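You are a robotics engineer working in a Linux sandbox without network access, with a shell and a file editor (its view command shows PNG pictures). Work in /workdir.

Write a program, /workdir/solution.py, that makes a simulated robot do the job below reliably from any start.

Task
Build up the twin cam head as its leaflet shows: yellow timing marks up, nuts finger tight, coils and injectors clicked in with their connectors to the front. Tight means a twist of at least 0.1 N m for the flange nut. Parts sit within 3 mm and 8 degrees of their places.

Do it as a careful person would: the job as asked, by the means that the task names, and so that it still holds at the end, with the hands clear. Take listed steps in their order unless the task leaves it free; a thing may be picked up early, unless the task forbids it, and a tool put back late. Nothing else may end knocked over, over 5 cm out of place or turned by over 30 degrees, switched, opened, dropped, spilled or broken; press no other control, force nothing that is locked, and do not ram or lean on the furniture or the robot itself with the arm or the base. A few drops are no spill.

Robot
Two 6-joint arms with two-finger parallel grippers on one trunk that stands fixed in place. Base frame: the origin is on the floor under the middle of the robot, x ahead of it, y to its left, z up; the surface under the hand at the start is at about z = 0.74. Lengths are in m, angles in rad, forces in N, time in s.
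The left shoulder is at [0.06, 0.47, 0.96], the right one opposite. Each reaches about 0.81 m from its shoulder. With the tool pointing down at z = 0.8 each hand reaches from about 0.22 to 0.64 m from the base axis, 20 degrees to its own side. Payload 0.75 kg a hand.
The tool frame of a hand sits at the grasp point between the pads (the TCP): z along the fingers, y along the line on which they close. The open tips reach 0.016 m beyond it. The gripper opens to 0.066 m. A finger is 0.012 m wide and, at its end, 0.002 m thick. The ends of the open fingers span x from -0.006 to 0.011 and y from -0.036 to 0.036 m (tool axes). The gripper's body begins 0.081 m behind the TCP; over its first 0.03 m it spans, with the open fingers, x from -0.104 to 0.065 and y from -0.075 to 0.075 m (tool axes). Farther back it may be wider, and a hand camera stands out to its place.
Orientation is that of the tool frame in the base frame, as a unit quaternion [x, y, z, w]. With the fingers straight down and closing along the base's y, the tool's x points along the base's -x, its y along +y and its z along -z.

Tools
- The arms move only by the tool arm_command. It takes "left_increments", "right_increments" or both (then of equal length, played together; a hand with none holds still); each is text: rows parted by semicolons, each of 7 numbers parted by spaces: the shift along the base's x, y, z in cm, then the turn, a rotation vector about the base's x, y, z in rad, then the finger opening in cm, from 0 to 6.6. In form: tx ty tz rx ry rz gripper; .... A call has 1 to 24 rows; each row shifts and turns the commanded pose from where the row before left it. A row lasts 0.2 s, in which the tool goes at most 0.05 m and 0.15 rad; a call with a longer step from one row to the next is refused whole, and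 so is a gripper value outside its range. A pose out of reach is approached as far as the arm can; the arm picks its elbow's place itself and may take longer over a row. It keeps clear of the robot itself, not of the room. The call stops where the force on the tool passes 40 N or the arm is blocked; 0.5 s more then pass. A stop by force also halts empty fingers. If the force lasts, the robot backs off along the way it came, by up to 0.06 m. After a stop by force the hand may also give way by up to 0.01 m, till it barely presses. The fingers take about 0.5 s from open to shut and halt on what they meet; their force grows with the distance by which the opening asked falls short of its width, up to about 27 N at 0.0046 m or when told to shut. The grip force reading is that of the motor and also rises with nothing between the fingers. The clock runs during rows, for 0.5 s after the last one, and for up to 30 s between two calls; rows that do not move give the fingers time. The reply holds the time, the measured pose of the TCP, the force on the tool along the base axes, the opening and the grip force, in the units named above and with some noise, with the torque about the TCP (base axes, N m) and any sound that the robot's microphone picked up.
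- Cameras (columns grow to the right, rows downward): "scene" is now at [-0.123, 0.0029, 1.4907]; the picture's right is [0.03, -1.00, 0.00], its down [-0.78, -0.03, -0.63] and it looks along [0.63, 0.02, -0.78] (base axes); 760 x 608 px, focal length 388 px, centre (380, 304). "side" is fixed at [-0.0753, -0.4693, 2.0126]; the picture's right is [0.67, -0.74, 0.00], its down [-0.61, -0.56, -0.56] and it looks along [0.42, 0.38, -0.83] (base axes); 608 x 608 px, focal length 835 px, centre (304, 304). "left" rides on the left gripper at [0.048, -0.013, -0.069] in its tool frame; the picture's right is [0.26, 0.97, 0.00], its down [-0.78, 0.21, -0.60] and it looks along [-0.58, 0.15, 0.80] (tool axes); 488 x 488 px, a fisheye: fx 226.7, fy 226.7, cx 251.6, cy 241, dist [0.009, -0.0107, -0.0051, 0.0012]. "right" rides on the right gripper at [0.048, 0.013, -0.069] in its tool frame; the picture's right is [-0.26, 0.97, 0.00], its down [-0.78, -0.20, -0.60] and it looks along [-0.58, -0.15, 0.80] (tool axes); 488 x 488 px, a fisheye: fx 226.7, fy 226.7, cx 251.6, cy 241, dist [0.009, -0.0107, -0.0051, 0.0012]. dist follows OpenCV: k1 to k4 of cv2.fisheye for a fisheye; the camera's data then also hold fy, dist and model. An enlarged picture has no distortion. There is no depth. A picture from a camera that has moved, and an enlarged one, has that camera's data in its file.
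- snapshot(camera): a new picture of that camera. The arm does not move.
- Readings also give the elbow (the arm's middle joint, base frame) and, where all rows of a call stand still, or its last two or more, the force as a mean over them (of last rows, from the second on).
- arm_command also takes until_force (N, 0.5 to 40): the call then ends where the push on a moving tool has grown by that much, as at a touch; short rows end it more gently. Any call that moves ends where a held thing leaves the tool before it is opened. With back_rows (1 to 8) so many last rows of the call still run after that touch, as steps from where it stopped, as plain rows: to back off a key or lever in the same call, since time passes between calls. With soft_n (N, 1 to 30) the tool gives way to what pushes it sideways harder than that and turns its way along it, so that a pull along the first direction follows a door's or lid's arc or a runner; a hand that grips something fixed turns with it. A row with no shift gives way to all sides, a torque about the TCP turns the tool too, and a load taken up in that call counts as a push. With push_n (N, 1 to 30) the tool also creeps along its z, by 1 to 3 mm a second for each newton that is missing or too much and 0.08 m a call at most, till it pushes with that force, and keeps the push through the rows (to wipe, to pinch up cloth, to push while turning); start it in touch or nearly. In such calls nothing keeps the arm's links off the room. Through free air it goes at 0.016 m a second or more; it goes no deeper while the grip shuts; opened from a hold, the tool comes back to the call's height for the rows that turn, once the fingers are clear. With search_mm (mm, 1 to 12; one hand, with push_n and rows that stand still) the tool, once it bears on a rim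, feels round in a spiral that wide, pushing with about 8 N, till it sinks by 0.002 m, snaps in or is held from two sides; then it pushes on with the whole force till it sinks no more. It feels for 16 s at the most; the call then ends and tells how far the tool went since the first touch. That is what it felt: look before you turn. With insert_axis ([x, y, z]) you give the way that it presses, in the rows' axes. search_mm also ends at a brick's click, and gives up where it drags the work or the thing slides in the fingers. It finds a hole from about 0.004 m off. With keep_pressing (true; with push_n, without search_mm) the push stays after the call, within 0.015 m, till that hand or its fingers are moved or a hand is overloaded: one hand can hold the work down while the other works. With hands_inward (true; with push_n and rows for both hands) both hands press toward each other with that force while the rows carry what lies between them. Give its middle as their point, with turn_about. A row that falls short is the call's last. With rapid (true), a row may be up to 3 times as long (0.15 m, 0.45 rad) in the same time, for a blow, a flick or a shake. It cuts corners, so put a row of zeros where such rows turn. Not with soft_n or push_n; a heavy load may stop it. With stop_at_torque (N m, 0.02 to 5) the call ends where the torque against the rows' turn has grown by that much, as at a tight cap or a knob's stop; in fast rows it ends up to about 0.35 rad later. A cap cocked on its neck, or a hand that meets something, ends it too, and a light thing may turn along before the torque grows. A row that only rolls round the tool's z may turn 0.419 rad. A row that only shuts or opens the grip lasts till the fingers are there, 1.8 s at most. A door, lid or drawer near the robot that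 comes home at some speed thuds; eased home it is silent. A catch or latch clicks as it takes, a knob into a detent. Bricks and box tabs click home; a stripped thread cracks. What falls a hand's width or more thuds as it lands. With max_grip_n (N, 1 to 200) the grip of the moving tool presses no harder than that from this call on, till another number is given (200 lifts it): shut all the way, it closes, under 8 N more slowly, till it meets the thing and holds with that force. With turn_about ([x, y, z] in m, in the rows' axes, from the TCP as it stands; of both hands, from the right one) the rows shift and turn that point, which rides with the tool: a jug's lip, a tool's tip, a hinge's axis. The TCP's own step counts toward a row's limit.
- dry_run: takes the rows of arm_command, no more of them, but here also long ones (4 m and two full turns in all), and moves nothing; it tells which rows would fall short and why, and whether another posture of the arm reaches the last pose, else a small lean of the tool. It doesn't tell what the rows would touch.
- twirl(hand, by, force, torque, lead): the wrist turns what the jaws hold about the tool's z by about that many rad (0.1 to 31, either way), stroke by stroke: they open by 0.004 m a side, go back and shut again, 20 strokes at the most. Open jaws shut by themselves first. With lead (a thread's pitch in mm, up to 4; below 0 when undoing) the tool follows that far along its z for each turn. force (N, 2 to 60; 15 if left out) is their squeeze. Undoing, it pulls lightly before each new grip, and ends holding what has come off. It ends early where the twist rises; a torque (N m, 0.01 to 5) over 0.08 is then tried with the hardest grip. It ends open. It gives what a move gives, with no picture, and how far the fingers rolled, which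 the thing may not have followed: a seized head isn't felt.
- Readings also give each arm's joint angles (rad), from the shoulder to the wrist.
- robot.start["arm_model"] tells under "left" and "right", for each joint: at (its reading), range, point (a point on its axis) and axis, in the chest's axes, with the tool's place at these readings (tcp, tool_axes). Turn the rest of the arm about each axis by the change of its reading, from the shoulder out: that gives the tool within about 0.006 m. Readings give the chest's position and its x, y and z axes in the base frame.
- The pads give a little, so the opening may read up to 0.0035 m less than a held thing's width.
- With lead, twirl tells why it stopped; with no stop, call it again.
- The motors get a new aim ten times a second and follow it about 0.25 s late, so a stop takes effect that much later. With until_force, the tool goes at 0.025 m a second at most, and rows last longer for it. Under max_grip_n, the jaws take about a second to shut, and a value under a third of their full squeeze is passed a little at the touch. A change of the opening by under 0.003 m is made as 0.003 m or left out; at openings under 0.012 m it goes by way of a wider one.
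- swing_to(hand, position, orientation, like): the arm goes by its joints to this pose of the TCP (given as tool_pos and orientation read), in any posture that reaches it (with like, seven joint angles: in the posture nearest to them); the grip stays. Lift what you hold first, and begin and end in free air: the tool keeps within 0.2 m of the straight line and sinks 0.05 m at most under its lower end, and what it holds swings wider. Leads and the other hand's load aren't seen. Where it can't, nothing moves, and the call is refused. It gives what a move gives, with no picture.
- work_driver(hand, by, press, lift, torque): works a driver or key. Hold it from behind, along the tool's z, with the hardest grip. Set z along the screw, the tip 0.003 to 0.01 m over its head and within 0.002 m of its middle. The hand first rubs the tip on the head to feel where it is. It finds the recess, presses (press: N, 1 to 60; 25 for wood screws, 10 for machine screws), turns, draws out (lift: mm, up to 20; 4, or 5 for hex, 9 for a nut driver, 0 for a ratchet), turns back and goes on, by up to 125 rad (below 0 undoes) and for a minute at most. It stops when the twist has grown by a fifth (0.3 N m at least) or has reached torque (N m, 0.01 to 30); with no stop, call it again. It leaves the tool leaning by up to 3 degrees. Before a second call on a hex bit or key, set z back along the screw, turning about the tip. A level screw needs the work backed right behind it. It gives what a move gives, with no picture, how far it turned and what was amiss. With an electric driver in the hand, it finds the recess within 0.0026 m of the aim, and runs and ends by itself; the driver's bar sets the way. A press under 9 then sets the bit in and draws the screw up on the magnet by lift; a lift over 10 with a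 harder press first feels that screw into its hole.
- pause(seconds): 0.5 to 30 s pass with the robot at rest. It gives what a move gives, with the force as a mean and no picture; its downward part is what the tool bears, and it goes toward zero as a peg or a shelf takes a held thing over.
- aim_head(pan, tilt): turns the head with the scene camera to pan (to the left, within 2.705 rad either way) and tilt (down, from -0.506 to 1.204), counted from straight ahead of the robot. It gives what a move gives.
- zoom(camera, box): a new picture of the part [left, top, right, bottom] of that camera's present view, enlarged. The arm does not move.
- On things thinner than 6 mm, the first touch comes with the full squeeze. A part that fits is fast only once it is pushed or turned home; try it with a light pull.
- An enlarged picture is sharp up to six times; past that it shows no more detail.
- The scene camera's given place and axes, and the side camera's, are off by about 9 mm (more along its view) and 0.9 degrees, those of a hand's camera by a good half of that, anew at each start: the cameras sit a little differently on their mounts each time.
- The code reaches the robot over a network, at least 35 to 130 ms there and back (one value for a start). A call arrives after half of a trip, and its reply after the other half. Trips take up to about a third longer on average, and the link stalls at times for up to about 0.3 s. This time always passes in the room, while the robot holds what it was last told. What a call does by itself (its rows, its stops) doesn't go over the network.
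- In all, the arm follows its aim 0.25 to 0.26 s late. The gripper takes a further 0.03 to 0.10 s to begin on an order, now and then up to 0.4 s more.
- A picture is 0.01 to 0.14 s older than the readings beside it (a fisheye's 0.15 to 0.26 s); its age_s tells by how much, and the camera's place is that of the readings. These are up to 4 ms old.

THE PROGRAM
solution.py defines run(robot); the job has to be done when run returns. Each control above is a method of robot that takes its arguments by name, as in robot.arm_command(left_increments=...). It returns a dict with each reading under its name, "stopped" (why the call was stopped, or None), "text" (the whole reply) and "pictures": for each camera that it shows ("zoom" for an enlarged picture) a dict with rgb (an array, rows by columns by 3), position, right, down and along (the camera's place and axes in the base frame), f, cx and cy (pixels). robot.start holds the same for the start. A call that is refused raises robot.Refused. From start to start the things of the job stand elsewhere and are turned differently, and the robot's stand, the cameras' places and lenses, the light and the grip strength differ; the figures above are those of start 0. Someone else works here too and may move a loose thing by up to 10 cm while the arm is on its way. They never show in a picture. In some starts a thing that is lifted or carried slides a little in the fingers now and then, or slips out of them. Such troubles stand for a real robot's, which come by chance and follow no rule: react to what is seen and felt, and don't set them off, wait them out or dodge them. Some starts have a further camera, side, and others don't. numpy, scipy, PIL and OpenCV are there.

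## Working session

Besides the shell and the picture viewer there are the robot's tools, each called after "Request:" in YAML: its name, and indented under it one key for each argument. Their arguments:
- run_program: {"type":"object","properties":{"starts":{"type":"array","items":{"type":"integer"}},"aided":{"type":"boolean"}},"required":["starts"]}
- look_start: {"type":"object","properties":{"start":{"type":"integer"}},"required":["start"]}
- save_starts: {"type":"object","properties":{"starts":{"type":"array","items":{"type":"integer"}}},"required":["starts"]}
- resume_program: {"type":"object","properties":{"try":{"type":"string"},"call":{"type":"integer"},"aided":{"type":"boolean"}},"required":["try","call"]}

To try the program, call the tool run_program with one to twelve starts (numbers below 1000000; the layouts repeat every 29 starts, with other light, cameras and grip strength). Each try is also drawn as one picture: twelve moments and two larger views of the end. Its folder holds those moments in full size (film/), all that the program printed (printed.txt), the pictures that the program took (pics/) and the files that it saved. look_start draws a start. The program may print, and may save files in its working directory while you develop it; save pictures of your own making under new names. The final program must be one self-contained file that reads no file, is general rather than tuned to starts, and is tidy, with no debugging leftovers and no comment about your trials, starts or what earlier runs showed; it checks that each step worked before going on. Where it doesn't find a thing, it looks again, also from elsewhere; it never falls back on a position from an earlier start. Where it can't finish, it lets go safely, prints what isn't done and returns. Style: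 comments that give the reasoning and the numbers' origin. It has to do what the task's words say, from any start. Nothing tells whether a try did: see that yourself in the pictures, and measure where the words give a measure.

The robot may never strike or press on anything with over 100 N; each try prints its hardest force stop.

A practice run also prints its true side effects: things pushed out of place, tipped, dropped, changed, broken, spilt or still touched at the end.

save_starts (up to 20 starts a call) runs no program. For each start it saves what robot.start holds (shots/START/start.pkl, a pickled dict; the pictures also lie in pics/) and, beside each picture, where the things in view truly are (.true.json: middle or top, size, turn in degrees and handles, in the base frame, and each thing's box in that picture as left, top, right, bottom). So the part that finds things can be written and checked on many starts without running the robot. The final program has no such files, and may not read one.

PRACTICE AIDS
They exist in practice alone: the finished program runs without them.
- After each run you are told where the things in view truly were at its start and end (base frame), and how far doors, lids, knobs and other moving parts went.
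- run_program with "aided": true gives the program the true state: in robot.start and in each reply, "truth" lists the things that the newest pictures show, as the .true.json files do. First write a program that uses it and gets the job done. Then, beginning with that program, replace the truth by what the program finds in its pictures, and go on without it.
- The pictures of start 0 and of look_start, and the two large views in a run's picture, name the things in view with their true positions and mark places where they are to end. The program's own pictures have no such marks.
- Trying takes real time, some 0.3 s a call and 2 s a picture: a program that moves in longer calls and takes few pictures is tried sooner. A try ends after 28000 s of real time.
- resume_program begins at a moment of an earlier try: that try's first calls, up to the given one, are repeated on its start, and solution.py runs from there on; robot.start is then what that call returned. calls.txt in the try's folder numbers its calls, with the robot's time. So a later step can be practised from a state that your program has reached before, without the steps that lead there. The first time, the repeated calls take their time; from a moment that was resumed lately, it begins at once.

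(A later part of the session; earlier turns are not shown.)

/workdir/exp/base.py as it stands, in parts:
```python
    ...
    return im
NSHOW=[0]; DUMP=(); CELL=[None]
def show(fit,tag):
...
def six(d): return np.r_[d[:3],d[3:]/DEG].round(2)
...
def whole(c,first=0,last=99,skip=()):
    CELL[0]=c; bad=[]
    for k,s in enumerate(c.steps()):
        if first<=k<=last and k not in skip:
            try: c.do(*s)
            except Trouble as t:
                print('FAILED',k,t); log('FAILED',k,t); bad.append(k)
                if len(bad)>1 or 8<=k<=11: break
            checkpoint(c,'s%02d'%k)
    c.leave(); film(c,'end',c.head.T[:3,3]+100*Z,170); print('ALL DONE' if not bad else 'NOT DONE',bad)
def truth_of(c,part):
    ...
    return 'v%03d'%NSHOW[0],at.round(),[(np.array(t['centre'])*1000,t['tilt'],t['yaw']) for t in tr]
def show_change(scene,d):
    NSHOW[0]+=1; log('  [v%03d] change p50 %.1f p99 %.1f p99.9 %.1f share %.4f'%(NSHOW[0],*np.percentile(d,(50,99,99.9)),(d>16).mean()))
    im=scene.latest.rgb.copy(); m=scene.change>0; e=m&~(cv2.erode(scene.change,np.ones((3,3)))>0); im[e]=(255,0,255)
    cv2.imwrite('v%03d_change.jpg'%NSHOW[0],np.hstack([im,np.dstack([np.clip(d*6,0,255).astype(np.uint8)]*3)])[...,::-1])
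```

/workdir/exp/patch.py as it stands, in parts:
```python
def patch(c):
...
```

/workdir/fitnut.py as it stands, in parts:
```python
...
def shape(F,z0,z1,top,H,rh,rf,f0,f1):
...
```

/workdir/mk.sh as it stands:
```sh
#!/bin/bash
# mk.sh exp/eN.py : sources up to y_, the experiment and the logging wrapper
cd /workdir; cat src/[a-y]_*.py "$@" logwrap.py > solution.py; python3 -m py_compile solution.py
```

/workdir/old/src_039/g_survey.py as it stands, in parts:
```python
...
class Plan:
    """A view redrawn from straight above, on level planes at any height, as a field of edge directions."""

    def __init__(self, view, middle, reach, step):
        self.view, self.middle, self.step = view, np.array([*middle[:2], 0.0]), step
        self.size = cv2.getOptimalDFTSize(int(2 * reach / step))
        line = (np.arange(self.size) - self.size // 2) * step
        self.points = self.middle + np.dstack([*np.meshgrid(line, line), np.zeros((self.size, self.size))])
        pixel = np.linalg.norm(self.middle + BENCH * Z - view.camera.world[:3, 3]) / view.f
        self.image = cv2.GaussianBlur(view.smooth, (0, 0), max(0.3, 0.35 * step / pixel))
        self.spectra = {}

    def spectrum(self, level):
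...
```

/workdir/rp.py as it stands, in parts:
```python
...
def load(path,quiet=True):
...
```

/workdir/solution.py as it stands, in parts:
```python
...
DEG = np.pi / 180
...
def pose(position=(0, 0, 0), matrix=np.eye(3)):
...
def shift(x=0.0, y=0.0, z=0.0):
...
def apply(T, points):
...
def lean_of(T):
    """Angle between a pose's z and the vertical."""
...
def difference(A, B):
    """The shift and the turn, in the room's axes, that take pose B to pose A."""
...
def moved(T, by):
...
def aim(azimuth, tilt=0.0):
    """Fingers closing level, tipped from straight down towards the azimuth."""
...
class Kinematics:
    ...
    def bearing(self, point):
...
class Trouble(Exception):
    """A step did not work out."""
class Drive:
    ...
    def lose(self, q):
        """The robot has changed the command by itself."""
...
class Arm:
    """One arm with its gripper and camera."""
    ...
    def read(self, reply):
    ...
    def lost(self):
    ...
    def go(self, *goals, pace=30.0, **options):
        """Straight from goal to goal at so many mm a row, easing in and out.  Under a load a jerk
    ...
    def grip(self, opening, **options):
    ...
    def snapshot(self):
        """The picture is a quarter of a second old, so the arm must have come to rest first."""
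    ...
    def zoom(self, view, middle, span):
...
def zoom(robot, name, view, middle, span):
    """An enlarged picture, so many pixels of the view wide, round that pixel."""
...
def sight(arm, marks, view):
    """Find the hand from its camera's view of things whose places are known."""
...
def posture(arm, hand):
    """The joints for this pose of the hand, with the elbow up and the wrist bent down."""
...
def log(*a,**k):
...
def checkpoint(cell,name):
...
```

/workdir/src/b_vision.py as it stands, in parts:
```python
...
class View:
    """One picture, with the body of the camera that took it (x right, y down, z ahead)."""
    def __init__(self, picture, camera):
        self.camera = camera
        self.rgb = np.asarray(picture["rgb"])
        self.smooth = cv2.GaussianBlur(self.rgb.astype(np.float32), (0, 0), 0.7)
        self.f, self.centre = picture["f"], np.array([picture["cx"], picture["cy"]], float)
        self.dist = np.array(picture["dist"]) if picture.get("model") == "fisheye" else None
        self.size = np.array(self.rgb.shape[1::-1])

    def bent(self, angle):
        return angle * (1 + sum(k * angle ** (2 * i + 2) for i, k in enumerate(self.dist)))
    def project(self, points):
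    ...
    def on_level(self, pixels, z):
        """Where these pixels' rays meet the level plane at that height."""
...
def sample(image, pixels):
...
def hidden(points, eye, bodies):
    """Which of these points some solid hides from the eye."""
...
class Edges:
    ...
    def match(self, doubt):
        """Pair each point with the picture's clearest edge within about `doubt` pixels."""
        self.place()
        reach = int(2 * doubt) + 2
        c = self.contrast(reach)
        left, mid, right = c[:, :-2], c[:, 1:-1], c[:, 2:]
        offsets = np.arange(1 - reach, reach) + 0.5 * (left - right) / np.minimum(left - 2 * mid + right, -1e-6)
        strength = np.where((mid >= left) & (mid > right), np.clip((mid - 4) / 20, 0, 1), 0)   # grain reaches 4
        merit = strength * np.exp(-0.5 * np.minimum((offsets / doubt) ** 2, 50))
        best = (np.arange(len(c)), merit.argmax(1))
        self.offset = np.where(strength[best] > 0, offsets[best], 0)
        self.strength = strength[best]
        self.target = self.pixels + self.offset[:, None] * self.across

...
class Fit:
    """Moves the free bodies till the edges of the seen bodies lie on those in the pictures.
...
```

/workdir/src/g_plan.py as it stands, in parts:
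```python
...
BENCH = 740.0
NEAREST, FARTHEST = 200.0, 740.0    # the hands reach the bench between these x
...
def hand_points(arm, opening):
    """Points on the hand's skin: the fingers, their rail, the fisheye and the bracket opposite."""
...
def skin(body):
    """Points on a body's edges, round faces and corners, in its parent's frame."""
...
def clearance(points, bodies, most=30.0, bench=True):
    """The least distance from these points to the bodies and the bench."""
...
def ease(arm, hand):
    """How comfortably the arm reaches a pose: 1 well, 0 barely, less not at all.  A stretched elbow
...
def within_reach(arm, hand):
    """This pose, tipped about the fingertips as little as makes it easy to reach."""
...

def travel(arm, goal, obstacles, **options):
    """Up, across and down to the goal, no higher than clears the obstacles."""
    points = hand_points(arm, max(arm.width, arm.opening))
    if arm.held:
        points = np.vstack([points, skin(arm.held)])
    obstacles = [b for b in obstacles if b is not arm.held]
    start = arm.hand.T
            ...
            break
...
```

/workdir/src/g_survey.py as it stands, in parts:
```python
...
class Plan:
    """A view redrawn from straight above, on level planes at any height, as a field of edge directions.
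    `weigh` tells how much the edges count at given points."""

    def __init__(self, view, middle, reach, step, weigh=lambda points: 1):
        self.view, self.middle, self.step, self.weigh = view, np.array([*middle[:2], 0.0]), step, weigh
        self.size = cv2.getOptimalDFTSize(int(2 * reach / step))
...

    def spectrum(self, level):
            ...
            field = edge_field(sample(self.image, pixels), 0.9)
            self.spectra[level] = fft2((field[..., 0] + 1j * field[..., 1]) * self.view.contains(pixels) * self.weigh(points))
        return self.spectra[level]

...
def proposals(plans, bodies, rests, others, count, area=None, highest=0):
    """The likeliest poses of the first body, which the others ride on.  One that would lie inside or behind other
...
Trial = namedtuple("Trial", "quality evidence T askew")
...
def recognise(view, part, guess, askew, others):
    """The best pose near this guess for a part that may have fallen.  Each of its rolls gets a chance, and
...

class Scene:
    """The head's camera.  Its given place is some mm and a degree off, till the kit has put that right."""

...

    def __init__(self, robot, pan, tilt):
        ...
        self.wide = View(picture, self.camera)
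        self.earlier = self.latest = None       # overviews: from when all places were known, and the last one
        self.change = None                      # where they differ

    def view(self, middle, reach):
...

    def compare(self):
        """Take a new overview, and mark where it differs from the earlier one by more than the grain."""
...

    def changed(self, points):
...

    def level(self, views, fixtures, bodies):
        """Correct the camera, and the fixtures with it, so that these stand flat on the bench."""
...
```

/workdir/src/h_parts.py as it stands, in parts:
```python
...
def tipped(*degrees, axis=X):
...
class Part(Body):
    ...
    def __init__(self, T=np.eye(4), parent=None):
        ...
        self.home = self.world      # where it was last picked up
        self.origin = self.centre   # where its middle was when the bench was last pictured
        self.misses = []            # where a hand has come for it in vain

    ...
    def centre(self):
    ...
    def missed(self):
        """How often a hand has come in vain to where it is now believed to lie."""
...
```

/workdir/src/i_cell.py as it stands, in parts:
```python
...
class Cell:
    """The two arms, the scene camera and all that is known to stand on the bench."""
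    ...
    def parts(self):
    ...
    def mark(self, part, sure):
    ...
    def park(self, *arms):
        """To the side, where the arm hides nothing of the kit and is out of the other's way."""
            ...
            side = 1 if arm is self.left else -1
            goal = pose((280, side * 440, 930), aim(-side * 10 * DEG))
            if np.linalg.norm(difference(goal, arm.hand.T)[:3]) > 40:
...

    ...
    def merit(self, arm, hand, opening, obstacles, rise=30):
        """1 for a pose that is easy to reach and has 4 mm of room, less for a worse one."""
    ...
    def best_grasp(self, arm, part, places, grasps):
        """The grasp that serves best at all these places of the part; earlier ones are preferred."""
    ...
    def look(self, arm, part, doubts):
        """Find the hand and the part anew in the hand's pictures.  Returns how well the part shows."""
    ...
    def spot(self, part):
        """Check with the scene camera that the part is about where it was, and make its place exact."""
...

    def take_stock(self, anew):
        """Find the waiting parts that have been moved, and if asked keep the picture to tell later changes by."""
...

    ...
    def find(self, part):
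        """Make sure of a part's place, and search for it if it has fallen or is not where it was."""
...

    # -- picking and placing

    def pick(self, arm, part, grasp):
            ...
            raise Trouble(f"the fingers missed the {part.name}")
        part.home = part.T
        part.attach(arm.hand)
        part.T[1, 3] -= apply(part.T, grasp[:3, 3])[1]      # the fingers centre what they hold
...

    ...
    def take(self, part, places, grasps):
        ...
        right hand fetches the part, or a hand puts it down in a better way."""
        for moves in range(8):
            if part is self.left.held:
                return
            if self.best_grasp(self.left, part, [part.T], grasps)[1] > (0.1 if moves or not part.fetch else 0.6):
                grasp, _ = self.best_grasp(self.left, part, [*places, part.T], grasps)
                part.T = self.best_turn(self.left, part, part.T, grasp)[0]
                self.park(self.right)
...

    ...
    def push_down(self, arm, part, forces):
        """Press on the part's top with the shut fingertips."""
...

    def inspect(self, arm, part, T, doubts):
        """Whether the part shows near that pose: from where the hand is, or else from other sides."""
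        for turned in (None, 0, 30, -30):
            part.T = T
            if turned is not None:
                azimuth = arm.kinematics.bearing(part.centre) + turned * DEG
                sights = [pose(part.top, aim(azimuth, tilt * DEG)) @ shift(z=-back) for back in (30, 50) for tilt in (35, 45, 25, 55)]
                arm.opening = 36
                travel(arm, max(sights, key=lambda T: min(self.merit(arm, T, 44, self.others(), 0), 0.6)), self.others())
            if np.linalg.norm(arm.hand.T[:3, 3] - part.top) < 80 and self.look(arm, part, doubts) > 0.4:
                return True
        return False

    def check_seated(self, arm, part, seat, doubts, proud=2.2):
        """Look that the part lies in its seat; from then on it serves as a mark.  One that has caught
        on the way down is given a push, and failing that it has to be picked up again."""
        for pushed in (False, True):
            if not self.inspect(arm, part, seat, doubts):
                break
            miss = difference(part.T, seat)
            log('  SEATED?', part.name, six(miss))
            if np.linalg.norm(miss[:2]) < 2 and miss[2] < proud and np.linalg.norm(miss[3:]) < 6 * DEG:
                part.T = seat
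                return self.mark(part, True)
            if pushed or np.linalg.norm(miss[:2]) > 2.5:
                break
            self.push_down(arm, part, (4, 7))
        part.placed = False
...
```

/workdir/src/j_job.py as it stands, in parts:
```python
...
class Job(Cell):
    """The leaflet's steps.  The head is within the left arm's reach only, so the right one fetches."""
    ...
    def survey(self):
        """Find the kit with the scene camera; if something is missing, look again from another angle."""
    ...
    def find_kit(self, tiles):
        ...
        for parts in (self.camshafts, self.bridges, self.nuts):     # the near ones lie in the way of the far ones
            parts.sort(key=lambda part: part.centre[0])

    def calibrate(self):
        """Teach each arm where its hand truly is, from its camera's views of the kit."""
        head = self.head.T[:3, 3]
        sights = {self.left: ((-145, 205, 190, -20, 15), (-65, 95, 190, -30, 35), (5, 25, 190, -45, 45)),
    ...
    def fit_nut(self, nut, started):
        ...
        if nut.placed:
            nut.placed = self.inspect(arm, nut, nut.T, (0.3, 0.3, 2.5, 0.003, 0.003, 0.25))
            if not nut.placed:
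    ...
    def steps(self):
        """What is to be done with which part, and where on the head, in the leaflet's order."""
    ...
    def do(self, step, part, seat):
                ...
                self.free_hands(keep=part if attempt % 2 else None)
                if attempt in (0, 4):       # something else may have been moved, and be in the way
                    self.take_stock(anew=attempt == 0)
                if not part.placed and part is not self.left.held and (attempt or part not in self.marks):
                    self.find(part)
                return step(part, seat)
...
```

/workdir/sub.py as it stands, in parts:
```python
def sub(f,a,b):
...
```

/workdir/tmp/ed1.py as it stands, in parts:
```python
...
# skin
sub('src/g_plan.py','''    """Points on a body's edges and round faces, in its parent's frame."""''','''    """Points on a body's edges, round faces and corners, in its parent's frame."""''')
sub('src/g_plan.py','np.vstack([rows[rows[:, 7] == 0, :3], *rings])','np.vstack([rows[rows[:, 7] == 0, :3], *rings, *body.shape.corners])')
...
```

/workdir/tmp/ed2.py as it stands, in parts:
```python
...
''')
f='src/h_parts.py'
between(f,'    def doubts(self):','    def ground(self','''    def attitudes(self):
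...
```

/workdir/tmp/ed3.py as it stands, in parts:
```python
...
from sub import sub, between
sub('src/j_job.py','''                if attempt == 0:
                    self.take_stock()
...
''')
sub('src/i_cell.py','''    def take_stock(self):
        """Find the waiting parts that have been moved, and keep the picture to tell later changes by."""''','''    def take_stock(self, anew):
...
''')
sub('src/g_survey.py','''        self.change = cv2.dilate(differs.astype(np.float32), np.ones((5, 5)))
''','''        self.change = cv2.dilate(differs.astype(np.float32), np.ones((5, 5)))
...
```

```bash
cd /workdir && cp -r src old/src_055 && cat sub.py && cat > tmp/ed4.py <<'EOF'
import sys; sys.path.insert(0,'/workdir')
from sub import sub, between
# ---- travel round the wrist's singularity
s=open('src/g_plan.py').read(); s=s[:s.index('def travel(')]+'''def poses_along(*stops):
    """Poses on the straight ways from stop to stop, 15 mm or 0.1 rad apart at most."""
    for a, b in zip(stops, stops[1:]):
        way = difference(b, a)
        for s in np.linspace(0, 1, int(np.linalg.norm(way[:3]) / 15 + np.linalg.norm(way[3:]) / 0.1) + 2):
            yield moved(a, way * s)


def travel(arm, goal, obstacles):
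    """Up, across and down to the goal, no higher than clears the obstacles.  Where the wrist would
    come straight on the way, the hand is tipped."""
    def clear(*stops):
        return all(clearance(apply(T, points), obstacles) > 12 for T in poses_along(*stops))

    points = hand_points(arm, max(arm.width, arm.opening))
    if arm.held:
        points = np.vstack([points, skin(arm.held)])
    start, obstacles = arm.hand.T, [b for b in obstacles if b is not arm.held]
    for height in np.arange(min(start[2, 3], goal[2, 3]), 1100, 15):
        stops = [within_reach(arm, shift(z=height - T[2, 3]) @ T) if T[2, 3] < height else T for T in (start, goal)]
        if clear(*stops):
            hardest = min(poses_along(*stops), key=lambda T: ease(arm, T))
            if ease(arm, hardest) < min(0.05, *(ease(arm, T) for T in stops)) - 0.05:
                stops.insert(1, within_reach(arm, hardest))
            if len(stops) == 2 or clear(*stops):
                break
    arm.go(*[T for T in stops if T is not start and T is not goal], goal)
'''
open('src/g_plan.py','w').write(s)
# ---- views that trust some edges only
sub('src/b_vision.py','''        self.size = np.array(self.rgb.shape[1::-1])
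''','''        self.size = np.array(self.rgb.shape[1::-1])
        self.trust = lambda points: 1       # how much its edges count at given points
''')
sub('src/b_vision.py','''        self.trust = lambda points: 1       # how much its edges count at given points
''','''
    def trust(self, points):
        """How much its edges count at these points.  A search narrows that down."""
        return 1
''')
sub('src/b_vision.py','self.strength = strength[best]\n','self.strength = strength[best] * self.view.trust(self.points)\n')
f='src/g_survey.py'
sub(f,'''as a field of edge directions.
    `weigh` tells how much the edges count at given points."""

    def __init__(self, view, middle, reach, step, weigh=lambda points: 1):
        self.view, self.middle, self.step, self.weigh = view, np.array([*middle[:2], 0.0]), step, weigh''','''as a field of edge directions."""

    def __init__(self, view, middle, reach, step):
        self.view, self.middle, self.step = view, np.array([*middle[:2], 0.0]), step''')
sub(f,'self.weigh(points))','self.view.trust(points))')
sub(f,'''        self.earlier = self.latest = None       # overviews: from when all places were known, and the last one
        self.change = None                      # where they differ
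''','')
s=open(f).read(); a=s.index('    def compare(self):'); b=s.index('    def level(self')
s=s[:a]+'''    def overview(self):
        """All that bench in one view, of two pictures side by side."""
        middle = self.wide.project(np.array((480, 70, BENCH))).round()
        left, right = (zoom(self.robot, "scene", self.wide, middle + (side, 0), 250) for side in (-125, 125))
        log('   seam', left.centre, right.centre, left.f, right.f, left.size)
        return View({"rgb": np.hstack([left.rgb, right.rgb]), "f": left.f, "cx": left.centre[0], "cy": left.centre[1]}, self.camera)

'''+s[b:]
s=s.replace('class Scene:','''class Change:
    """Where edges have come or gone between two overviews.  Soft shadows don't count."""

    def __init__(self, earlier, latest):
        differs = np.log((latest.smooth + 40) / (earlier.smooth + 40))
        sharply = np.abs(differs - cv2.GaussianBlur(differs, (0, 0), 2.5)).max(2)
        self.view, self.mask = latest, cv2.dilate((sharply > 0.07).astype(np.float32), np.ones((3, 3)))

    def at(self, points):
        return sample(self.mask, self.view.project(points))[..., 0]

    def patches(self):
        """The middle and the half width of each patch of change, as if it lay on the bench."""
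        boxes = cv2.connectedComponentsWithStats(cv2.dilate(self.mask, np.ones((7, 7))).astype(np.uint8))[2][1:]
        for left, top, width, height, _ in boxes[boxes[:, 4] > 400]:
            corners = self.view.on_level(list(itertools.product((left, left + width), (top, top + height))), BENCH + 10)
            yield corners.mean(0), np.ptp(corners, axis=0).max() / 2


class Scene:''')
open(f,'w').write(s)
f='src/i_cell.py'
sub(f,'goal = pose((280, side * 440, 930), aim(-side * 10 * DEG))','goal = pose((250, 30 + side * 530, 950), aim(0))')
s=open(f).read(); a=s.index('    def take_stock(self'); b=s.index('    # -- picking and placing')
s=s[:a]+'''    def find(self, wanted):
        """Make sure of a part's place, and of those of the other waiting parts wherever the picture has changed."""
        self.park(self.left, self.right)
        overview = self.scene.overview()
        changes = {part: Change(part.before, overview) for part in self.parts() if not part.placed}
        for part, change in changes.items():
            share = change.at(skin(part)).mean()
            if share > 0.1: log('   changed', part.name, part.centre, '%.2f' % share)
            if share > 0.4 or (part is wanted and part not in self.marks):
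                part.fallen = part.fallen or part.missed() > 0 or not self.spot(part)
            if not part.fallen and np.linalg.norm(part.centre - part.origin) < 4:
                part.before = overview
        dump_case(self, wanted, overview)     # DEV
        for part in sorted(changes, key=lambda part: -part.reach):
            if part.fallen:
                self.search(part, changes[part])
        if wanted.fallen:
            raise Trouble(f"the {wanted.name} is nowhere to be seen")

    def leads(self, part, change, others):
        """Views, each with guesses at the part's pose: where it was last seen, wherever the bench has changed,
        and from a hand, which sees behind what hides it from the scene camera."""
        def guesses(plan, count):
            for rests, askew in attitudes:
                for T in proposals([plan], [part], rests, others, 1 if askew else count, self.area, 150):
                    yield T, askew

        def new(points):
            return np.maximum(change.at(points), np.linalg.norm(points - part.origin, axis=-1) < part.reach + 3)

        def new_or_unseen(points):
            return np.maximum(new(points), hidden(points.reshape(-1, 3), self.scene.camera.T[:3, 3], others).reshape(points.shape[:-1]))

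        last, attitudes, step = part.centre, part.attitudes(), min(1.5, part.reach / 9)
        view = self.scene.view(last, part.reach + 60)
        view.trust = new
        yield view, [(part.T, part.askew)]
        for middle, reach in sorted(change.patches(), key=lambda patch: np.linalg.norm(patch[0] - last))[:6]:
            log('   patch', middle, '%.0f' % reach)
            if NEAREST - 30 < middle[0] < FARTHEST + 150 and 0.3 * part.reach < reach < 300:
                view = self.scene.view(middle, max(reach, part.reach) + 50)
                view.trust = change.at
                yield view, guesses(Plan(view, middle, reach + part.reach, step), 2)
        arm = self.left if last[1] > 0 else self.right
        over = within_reach(arm, pose((*last[:2], BENCH), aim(arm.kinematics.bearing(last), 30 * DEG)) @ shift(z=-220))
        if not arm.held and ease(arm, over) > 0:
            travel(arm, over, others)
            wide = arm.snapshot()
            sight(arm, self.marks, wide)
            view = arm.zoom(wide, wide.project(last), 250)
            view.trust = new_or_unseen
            yield view, guesses(Plan(view, last, 130 + part.reach, step), 3)

    def search(self, part, change):
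        """Look for a part that has fallen or is not where it was."""
        self.park(self.left, self.right)
        self.mark(part, False)
        others = self.others(*[b for b in self.parts() if b.fallen])
        best = Trial(0, 0, part.T, part.askew)
        for view, guesses in self.leads(part, change, others):
            for guess, askew in guesses:
                trial = recognise(view, part, guess, askew, others)
                log('   guess', part.name, '%.2f' % trial.quality, part.missed(), trial.askew, part.centre, 'lean %.0f' % (lean_of(part.T) / DEG))
                if trial.quality > part.plain - 0.12:       # where it was missed before, it is only the last resort
                    best = max(best, trial._replace(quality=trial.quality * 0.85 ** part.missed()), key=lambda trial: trial.quality)
                if best.T is trial.T: show(Fit([view], [part], {}, others, (1,)), 'find_' + part.name)
                if best.quality > part.plain + 0.2:
                    break
            part.T, part.askew = best.T, best.askew
            if best.quality > part.plain + 0.05:
                break
        log('  FOUND' if best.quality else '  not found', part.name, '%.2f' % best.quality, part.askew, part.centre, 'z', part.T[:3, 2], truth_of(self, part))
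        part.fallen = not best.quality

'''+s[b:]
open(f,'w').write(s)
sub(f,'''        part.home = part.T
''','''        part.home, part.misses = part.T, []
''')
sub(f,'''            if self.best_grasp(self.left, part, [part.T], grasps)[1] > (0.1 if moves or not part.fetch else 0.6):
                grasp, _ = self.best_grasp(self.left, part, [*places, part.T], grasps)
''','''            grasp, merit = self.best_grasp(self.left, part, [part.T, *places], grasps)
            if merit > enough and self.best_grasp(self.left, part, [part.T], grasps)[1] > (0.1 if moves or not part.fetch else 0.6):
''')
sub(f,'''        for moves in range(8):
''','''        enough = min(self.best_grasp(self.left, part, places, grasps)[1], 0.45) - 0.25     # some seats are tight in any grasp
        for moves in range(8):
''')
s=open(f).read(); a=s.index('    def inspect(self')
s=s[:a]+'''    def inspect(self, arm, part, T, doubts):
        """How far off that pose the part shows: from where the hand is, and then from other sides."""
        for turned in (None, 0, 30, -30, 10):
            part.T = T
            if turned is not None:
                azimuth = arm.kinematics.bearing(part.centre) + turned * DEG
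                sights = [pose(part.top, aim(azimuth, tilt * DEG)) @ shift(z=-back) for back in (30, 50) for tilt in (35, 45, 25, 55)]
                arm.opening = 36
                travel(arm, max(sights, key=lambda T: min(self.merit(arm, T, 44, self.others(), 0), 0.6)), self.others())
            if np.linalg.norm(arm.hand.T[:3, 3] - part.top) < 80 and self.look(arm, part, doubts) > 0.4:
                yield difference(part.T, T)

    def check_seated(self, arm, part, seat, doubts, proud=2.2):
        """Look that the part lies in its seat; from then on it serves as a mark.  One that has caught
        on the way down is given a push, and failing that it has to be picked up again."""
        pushed = False
        for miss in self.inspect(arm, part, seat, doubts):
            log('  SEATED?', part.name, six(miss))
            if np.linalg.norm(miss[:2]) < 2 and miss[2] < proud and np.linalg.norm(miss[3:]) < 6 * DEG:
                part.T = seat
                return self.mark(part, True)
            if not pushed and np.linalg.norm(miss[:2]) < 2.5:
                self.push_down(arm, part, (4, 7))
                pushed = True
        part.placed = False
        raise Trouble(f"the {part.name} is not in its seat")
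'''
open(f,'w').write(s)
f='src/j_job.py'
sub(f,'nut.placed = self.inspect(arm, nut, nut.T, (0.3, 0.3, 2.5, 0.003, 0.003, 0.25))','nut.placed = next(self.inspect(arm, nut, nut.T, (0.3, 0.3, 2.5, 0.003, 0.003, 0.25)), None) is not None')
sub(f,'''                if attempt in (0, 4):       # something else may have been moved, and be in the way
                    self.take_stock(anew=attempt == 0)
                if not part.placed and part is not self.left.held and (attempt or part not in self.marks):
''','''                if not part.placed and part is not self.left.held:
''')
sub(f,'''            parts.sort(key=lambda part: part.centre[0])
''','''            parts.sort(key=lambda part: part.centre[0])
        overview = self.scene.overview()
        for part in self.parts():
            part.origin, part.before = part.centre, overview
''')
sub('src/h_parts.py','''        self.origin = self.centre   # where its middle was when the bench was last pictured
''','''        self.origin = self.centre   # where its middle was at first
        self.before = None          # the last overview in which it lay there
''')
EOF
python3 tmp/ed4.py && python3 - <<'EOF'
import re
s=open('/workdir/exp/base.py').read()
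s=s[:s.index('def show_change')]+'''def dump_case(c,wanted,overview):
    if not any(p.fallen for p in c.parts()) or 'truth' not in c.robot.start: return
    m=c.scene.wide.project(np.array((480,70,BENCH))).round()-(250,100); rows=[]; first=None
    for j in range(2):
        row=[]
        for i in range(4):
            b=m+(125*i,100*j); p=c.robot.zoom(camera='scene',box=[float(v) for v in (*b,*(b+(125,100)))])['pictures']['zoom']; first=first or p; row.append(np.asarray(p['rgb']))
        rows.append(np.hstack(row))
    n=c.robot.n; cv2.imwrite('case%d.png'%n,np.vstack(rows)[...,::-1])
    c.case=dict(wanted=wanted,overview=overview,f=first['f'],cx=first['cx'],cy=first['cy'],truth=c.robot.snapshot(camera='scene')['truth'])
    checkpoint(c,'case%d'%n); del c.case
'''
s=s.replace("if len(bad)>1 or 8<=k<=11: break","if len(bad)>MAXBAD[0] or 8<=k<=11: break\n                s[1].placed=True")
s=s.replace("NSHOW=[0];","NSHOW=[0]; MAXBAD=[1];")
open('/workdir/exp/base.py','w').write(s)
open('/workdir/exp/slip.py','w').write('''RND=np.random.default_rng(); _play=Arm.play; _pick=Cell.pick; CHANCE={}; MAXBAD[0]=3
def _p(self,arm,part,grasp):
    _pick(self,arm,part,grasp); arm.slip=None
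    if arm.held and not getattr(part,'drops',0) and RND.random()<CHANCE.get(part.name,0):
        arm.slip=0 if RND.random()<0.4 else int(RND.uniform(2,38 if part.weight else 22))
def _pl(self,steps,command,hold=2,opening=None,**o):
    if self.held and getattr(self,'slip',None) is not None and len(steps):
        if self.slip>=len(steps): self.slip-=len(steps)
        else:
            k,self.slip=self.slip,None; self.held.drops=1; w=(self.width+RND.uniform(3.5,6))/10
            rows=[(*s[:3]/10,*s[3:],0) for s in steps[:k]]+[(*s[:3]/10,*s[3:],w) for s in steps[k:k+2*(k>0)]]+[(0,)*6+(w,)]+[(0,)*7]
            log('DROP',self.held.name,k,len(steps),'call',self.robot.n)
            for a in range(0,len(rows),24):
                self.read(self.robot.arm_command(**{self.side+'_increments':';'.join(' '.join('%.5f'%v for v in r) for r in rows[a:a+24])}))
            self.drive.lose(self.q)
            if self.width<min(self.held.widths)-4.5: self.lost()
            self.grip(0); raise Trouble('did not drop')
    return _play(self,steps,command,hold,opening,**o)
Cell.pick=_p; Arm.play=_pl
''')
open('/workdir/exp/dA.py','w').write('''CHANCE.update(tappet=0.7,injector=1,coil=1)
def experiment(robot):
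    c=Job(robot); c.survey(); c.calibrate(); checkpoint(c,'cal'); whole(c,skip=range(8,16))
''')
open('/workdir/exp/dB.py','w').write('''CHANCE.update(camshaft=0.45,bridge=0.55,nut=0.6)
def _rd(self,nut,*a): pass
Job.run_down=_rd
def experiment(robot):
    c=Job(robot); c.survey(); c.calibrate(); checkpoint(c,'cal'); whole(c,8,15)
''')
EOF
./mk.sh exp/base.py exp/slip.py exp/dA.py; cp solution.py old/sol_056.py; df -h /workdir | tail -1; cat tmp/t1.py | head -20
```

```text
def sub(f,a,b):
    s=open(f).read(); assert s.count(a)==1,(f,a,s.count(a)); open(f,'w').write(s.replace(a,b))
def between(f,a,b,new):
    s=open(f).read(); i=s.index(a); j=s.index(b,i) if b else len(s); open(f,'w').write(s[:i]+new+s[j:])
/dev/vda        252G   19G   63G  24% /
import sys,time; sys.path.insert(0,'/workdir'); import os; os.chdir('/workdir/tmp')
import solution as S; from replay import Replay
from solution import *
S.log=print
r=Replay('050_start8'); c=S.restore(r,'/workdir/runs/050_start8/ck_cal.pkl')
for p in c.injectors+c.coils: p.socket=p.T[:3,3]
for part,T in ((c.bridges[0],turn(90*DEG*X)),(c.nuts[0],turn(100*DEG*X))):
    part.shape=type(part).shape; h=part.T
    for yaw,spot in ((0,(440,400)),(90,(440,400)),(-90,(440,400)),(30,(340,0))):
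        part.T=part.on_bench(turn(yaw*DEG*Z)@T,spot); t=time.time()
        for k in range(4):
            try: arm,g=c.righting_move(part)
            except Trouble as e: print(e); break
            a,P=c.resting(arm,part,g,c.free_spot(arm,part)); print('    ->',round(a),P[:3,3].round(),'lean',round(lean_of(P)/DEG),'yaw',round(yaw_of(P)/DEG),(P@g)[:3,2].round(2),'%.0fs'%(time.time()-t)); part.T=P
            if lean_of(P)<40*DEG: break
    part.T=h
```

```bash
cd /workdir && cat > tmp/t21.py <<'EOF'
import sys; sys.path.insert(0,'/workdir')
from rp import *
m=load('/workdir/solution.py'); c=at(m,'055_start40','cal')
for a,s in ((c.left,1),(c.right,-1)):
    T=m.pose((250,30+s*530,950),m.aim(0)); print(m.ease(a,T),m.posture(a,T), c.scene.wide.project(T[:3,3]), c.scene.wide.project(np.array((480,70,740.))))
EOF
python3 tmp/t21.py
```

```text
1.0 [-0.52 -0.49  2.36  0.02  1.24 -0.52] [132.64 336.3 ] [359.49 314.42]
1.0 [-0.09 -0.54  2.39 -0.01  1.28 -0.09] [603.18 335.37] [359.49 314.42]
```

```bash
cd /workdir && sed -i 's/(250,30+s\*530,950)/(270,30+s*590,980)/' tmp/t21.py && python3 tmp/t21.py && sed -i 's/goal = pose((250, 30 + side \* 530, 950), aim(0))/goal = pose((270, 30 + side * 590, 980), aim(0))/' src/i_cell.py && ./mk.sh exp/base.py exp/slip.py exp/dA.py; cp solution.py old/sol_056.py
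```

```text
1.0 [-0.69 -0.34  2.14  0.02  1.31 -0.69] [102.01 321.23] [359.49 314.42]
1.0 [-0.36 -0.44  2.22 -0.01  1.35 -0.36] [633.7  320.08] [359.49 314.42]
```

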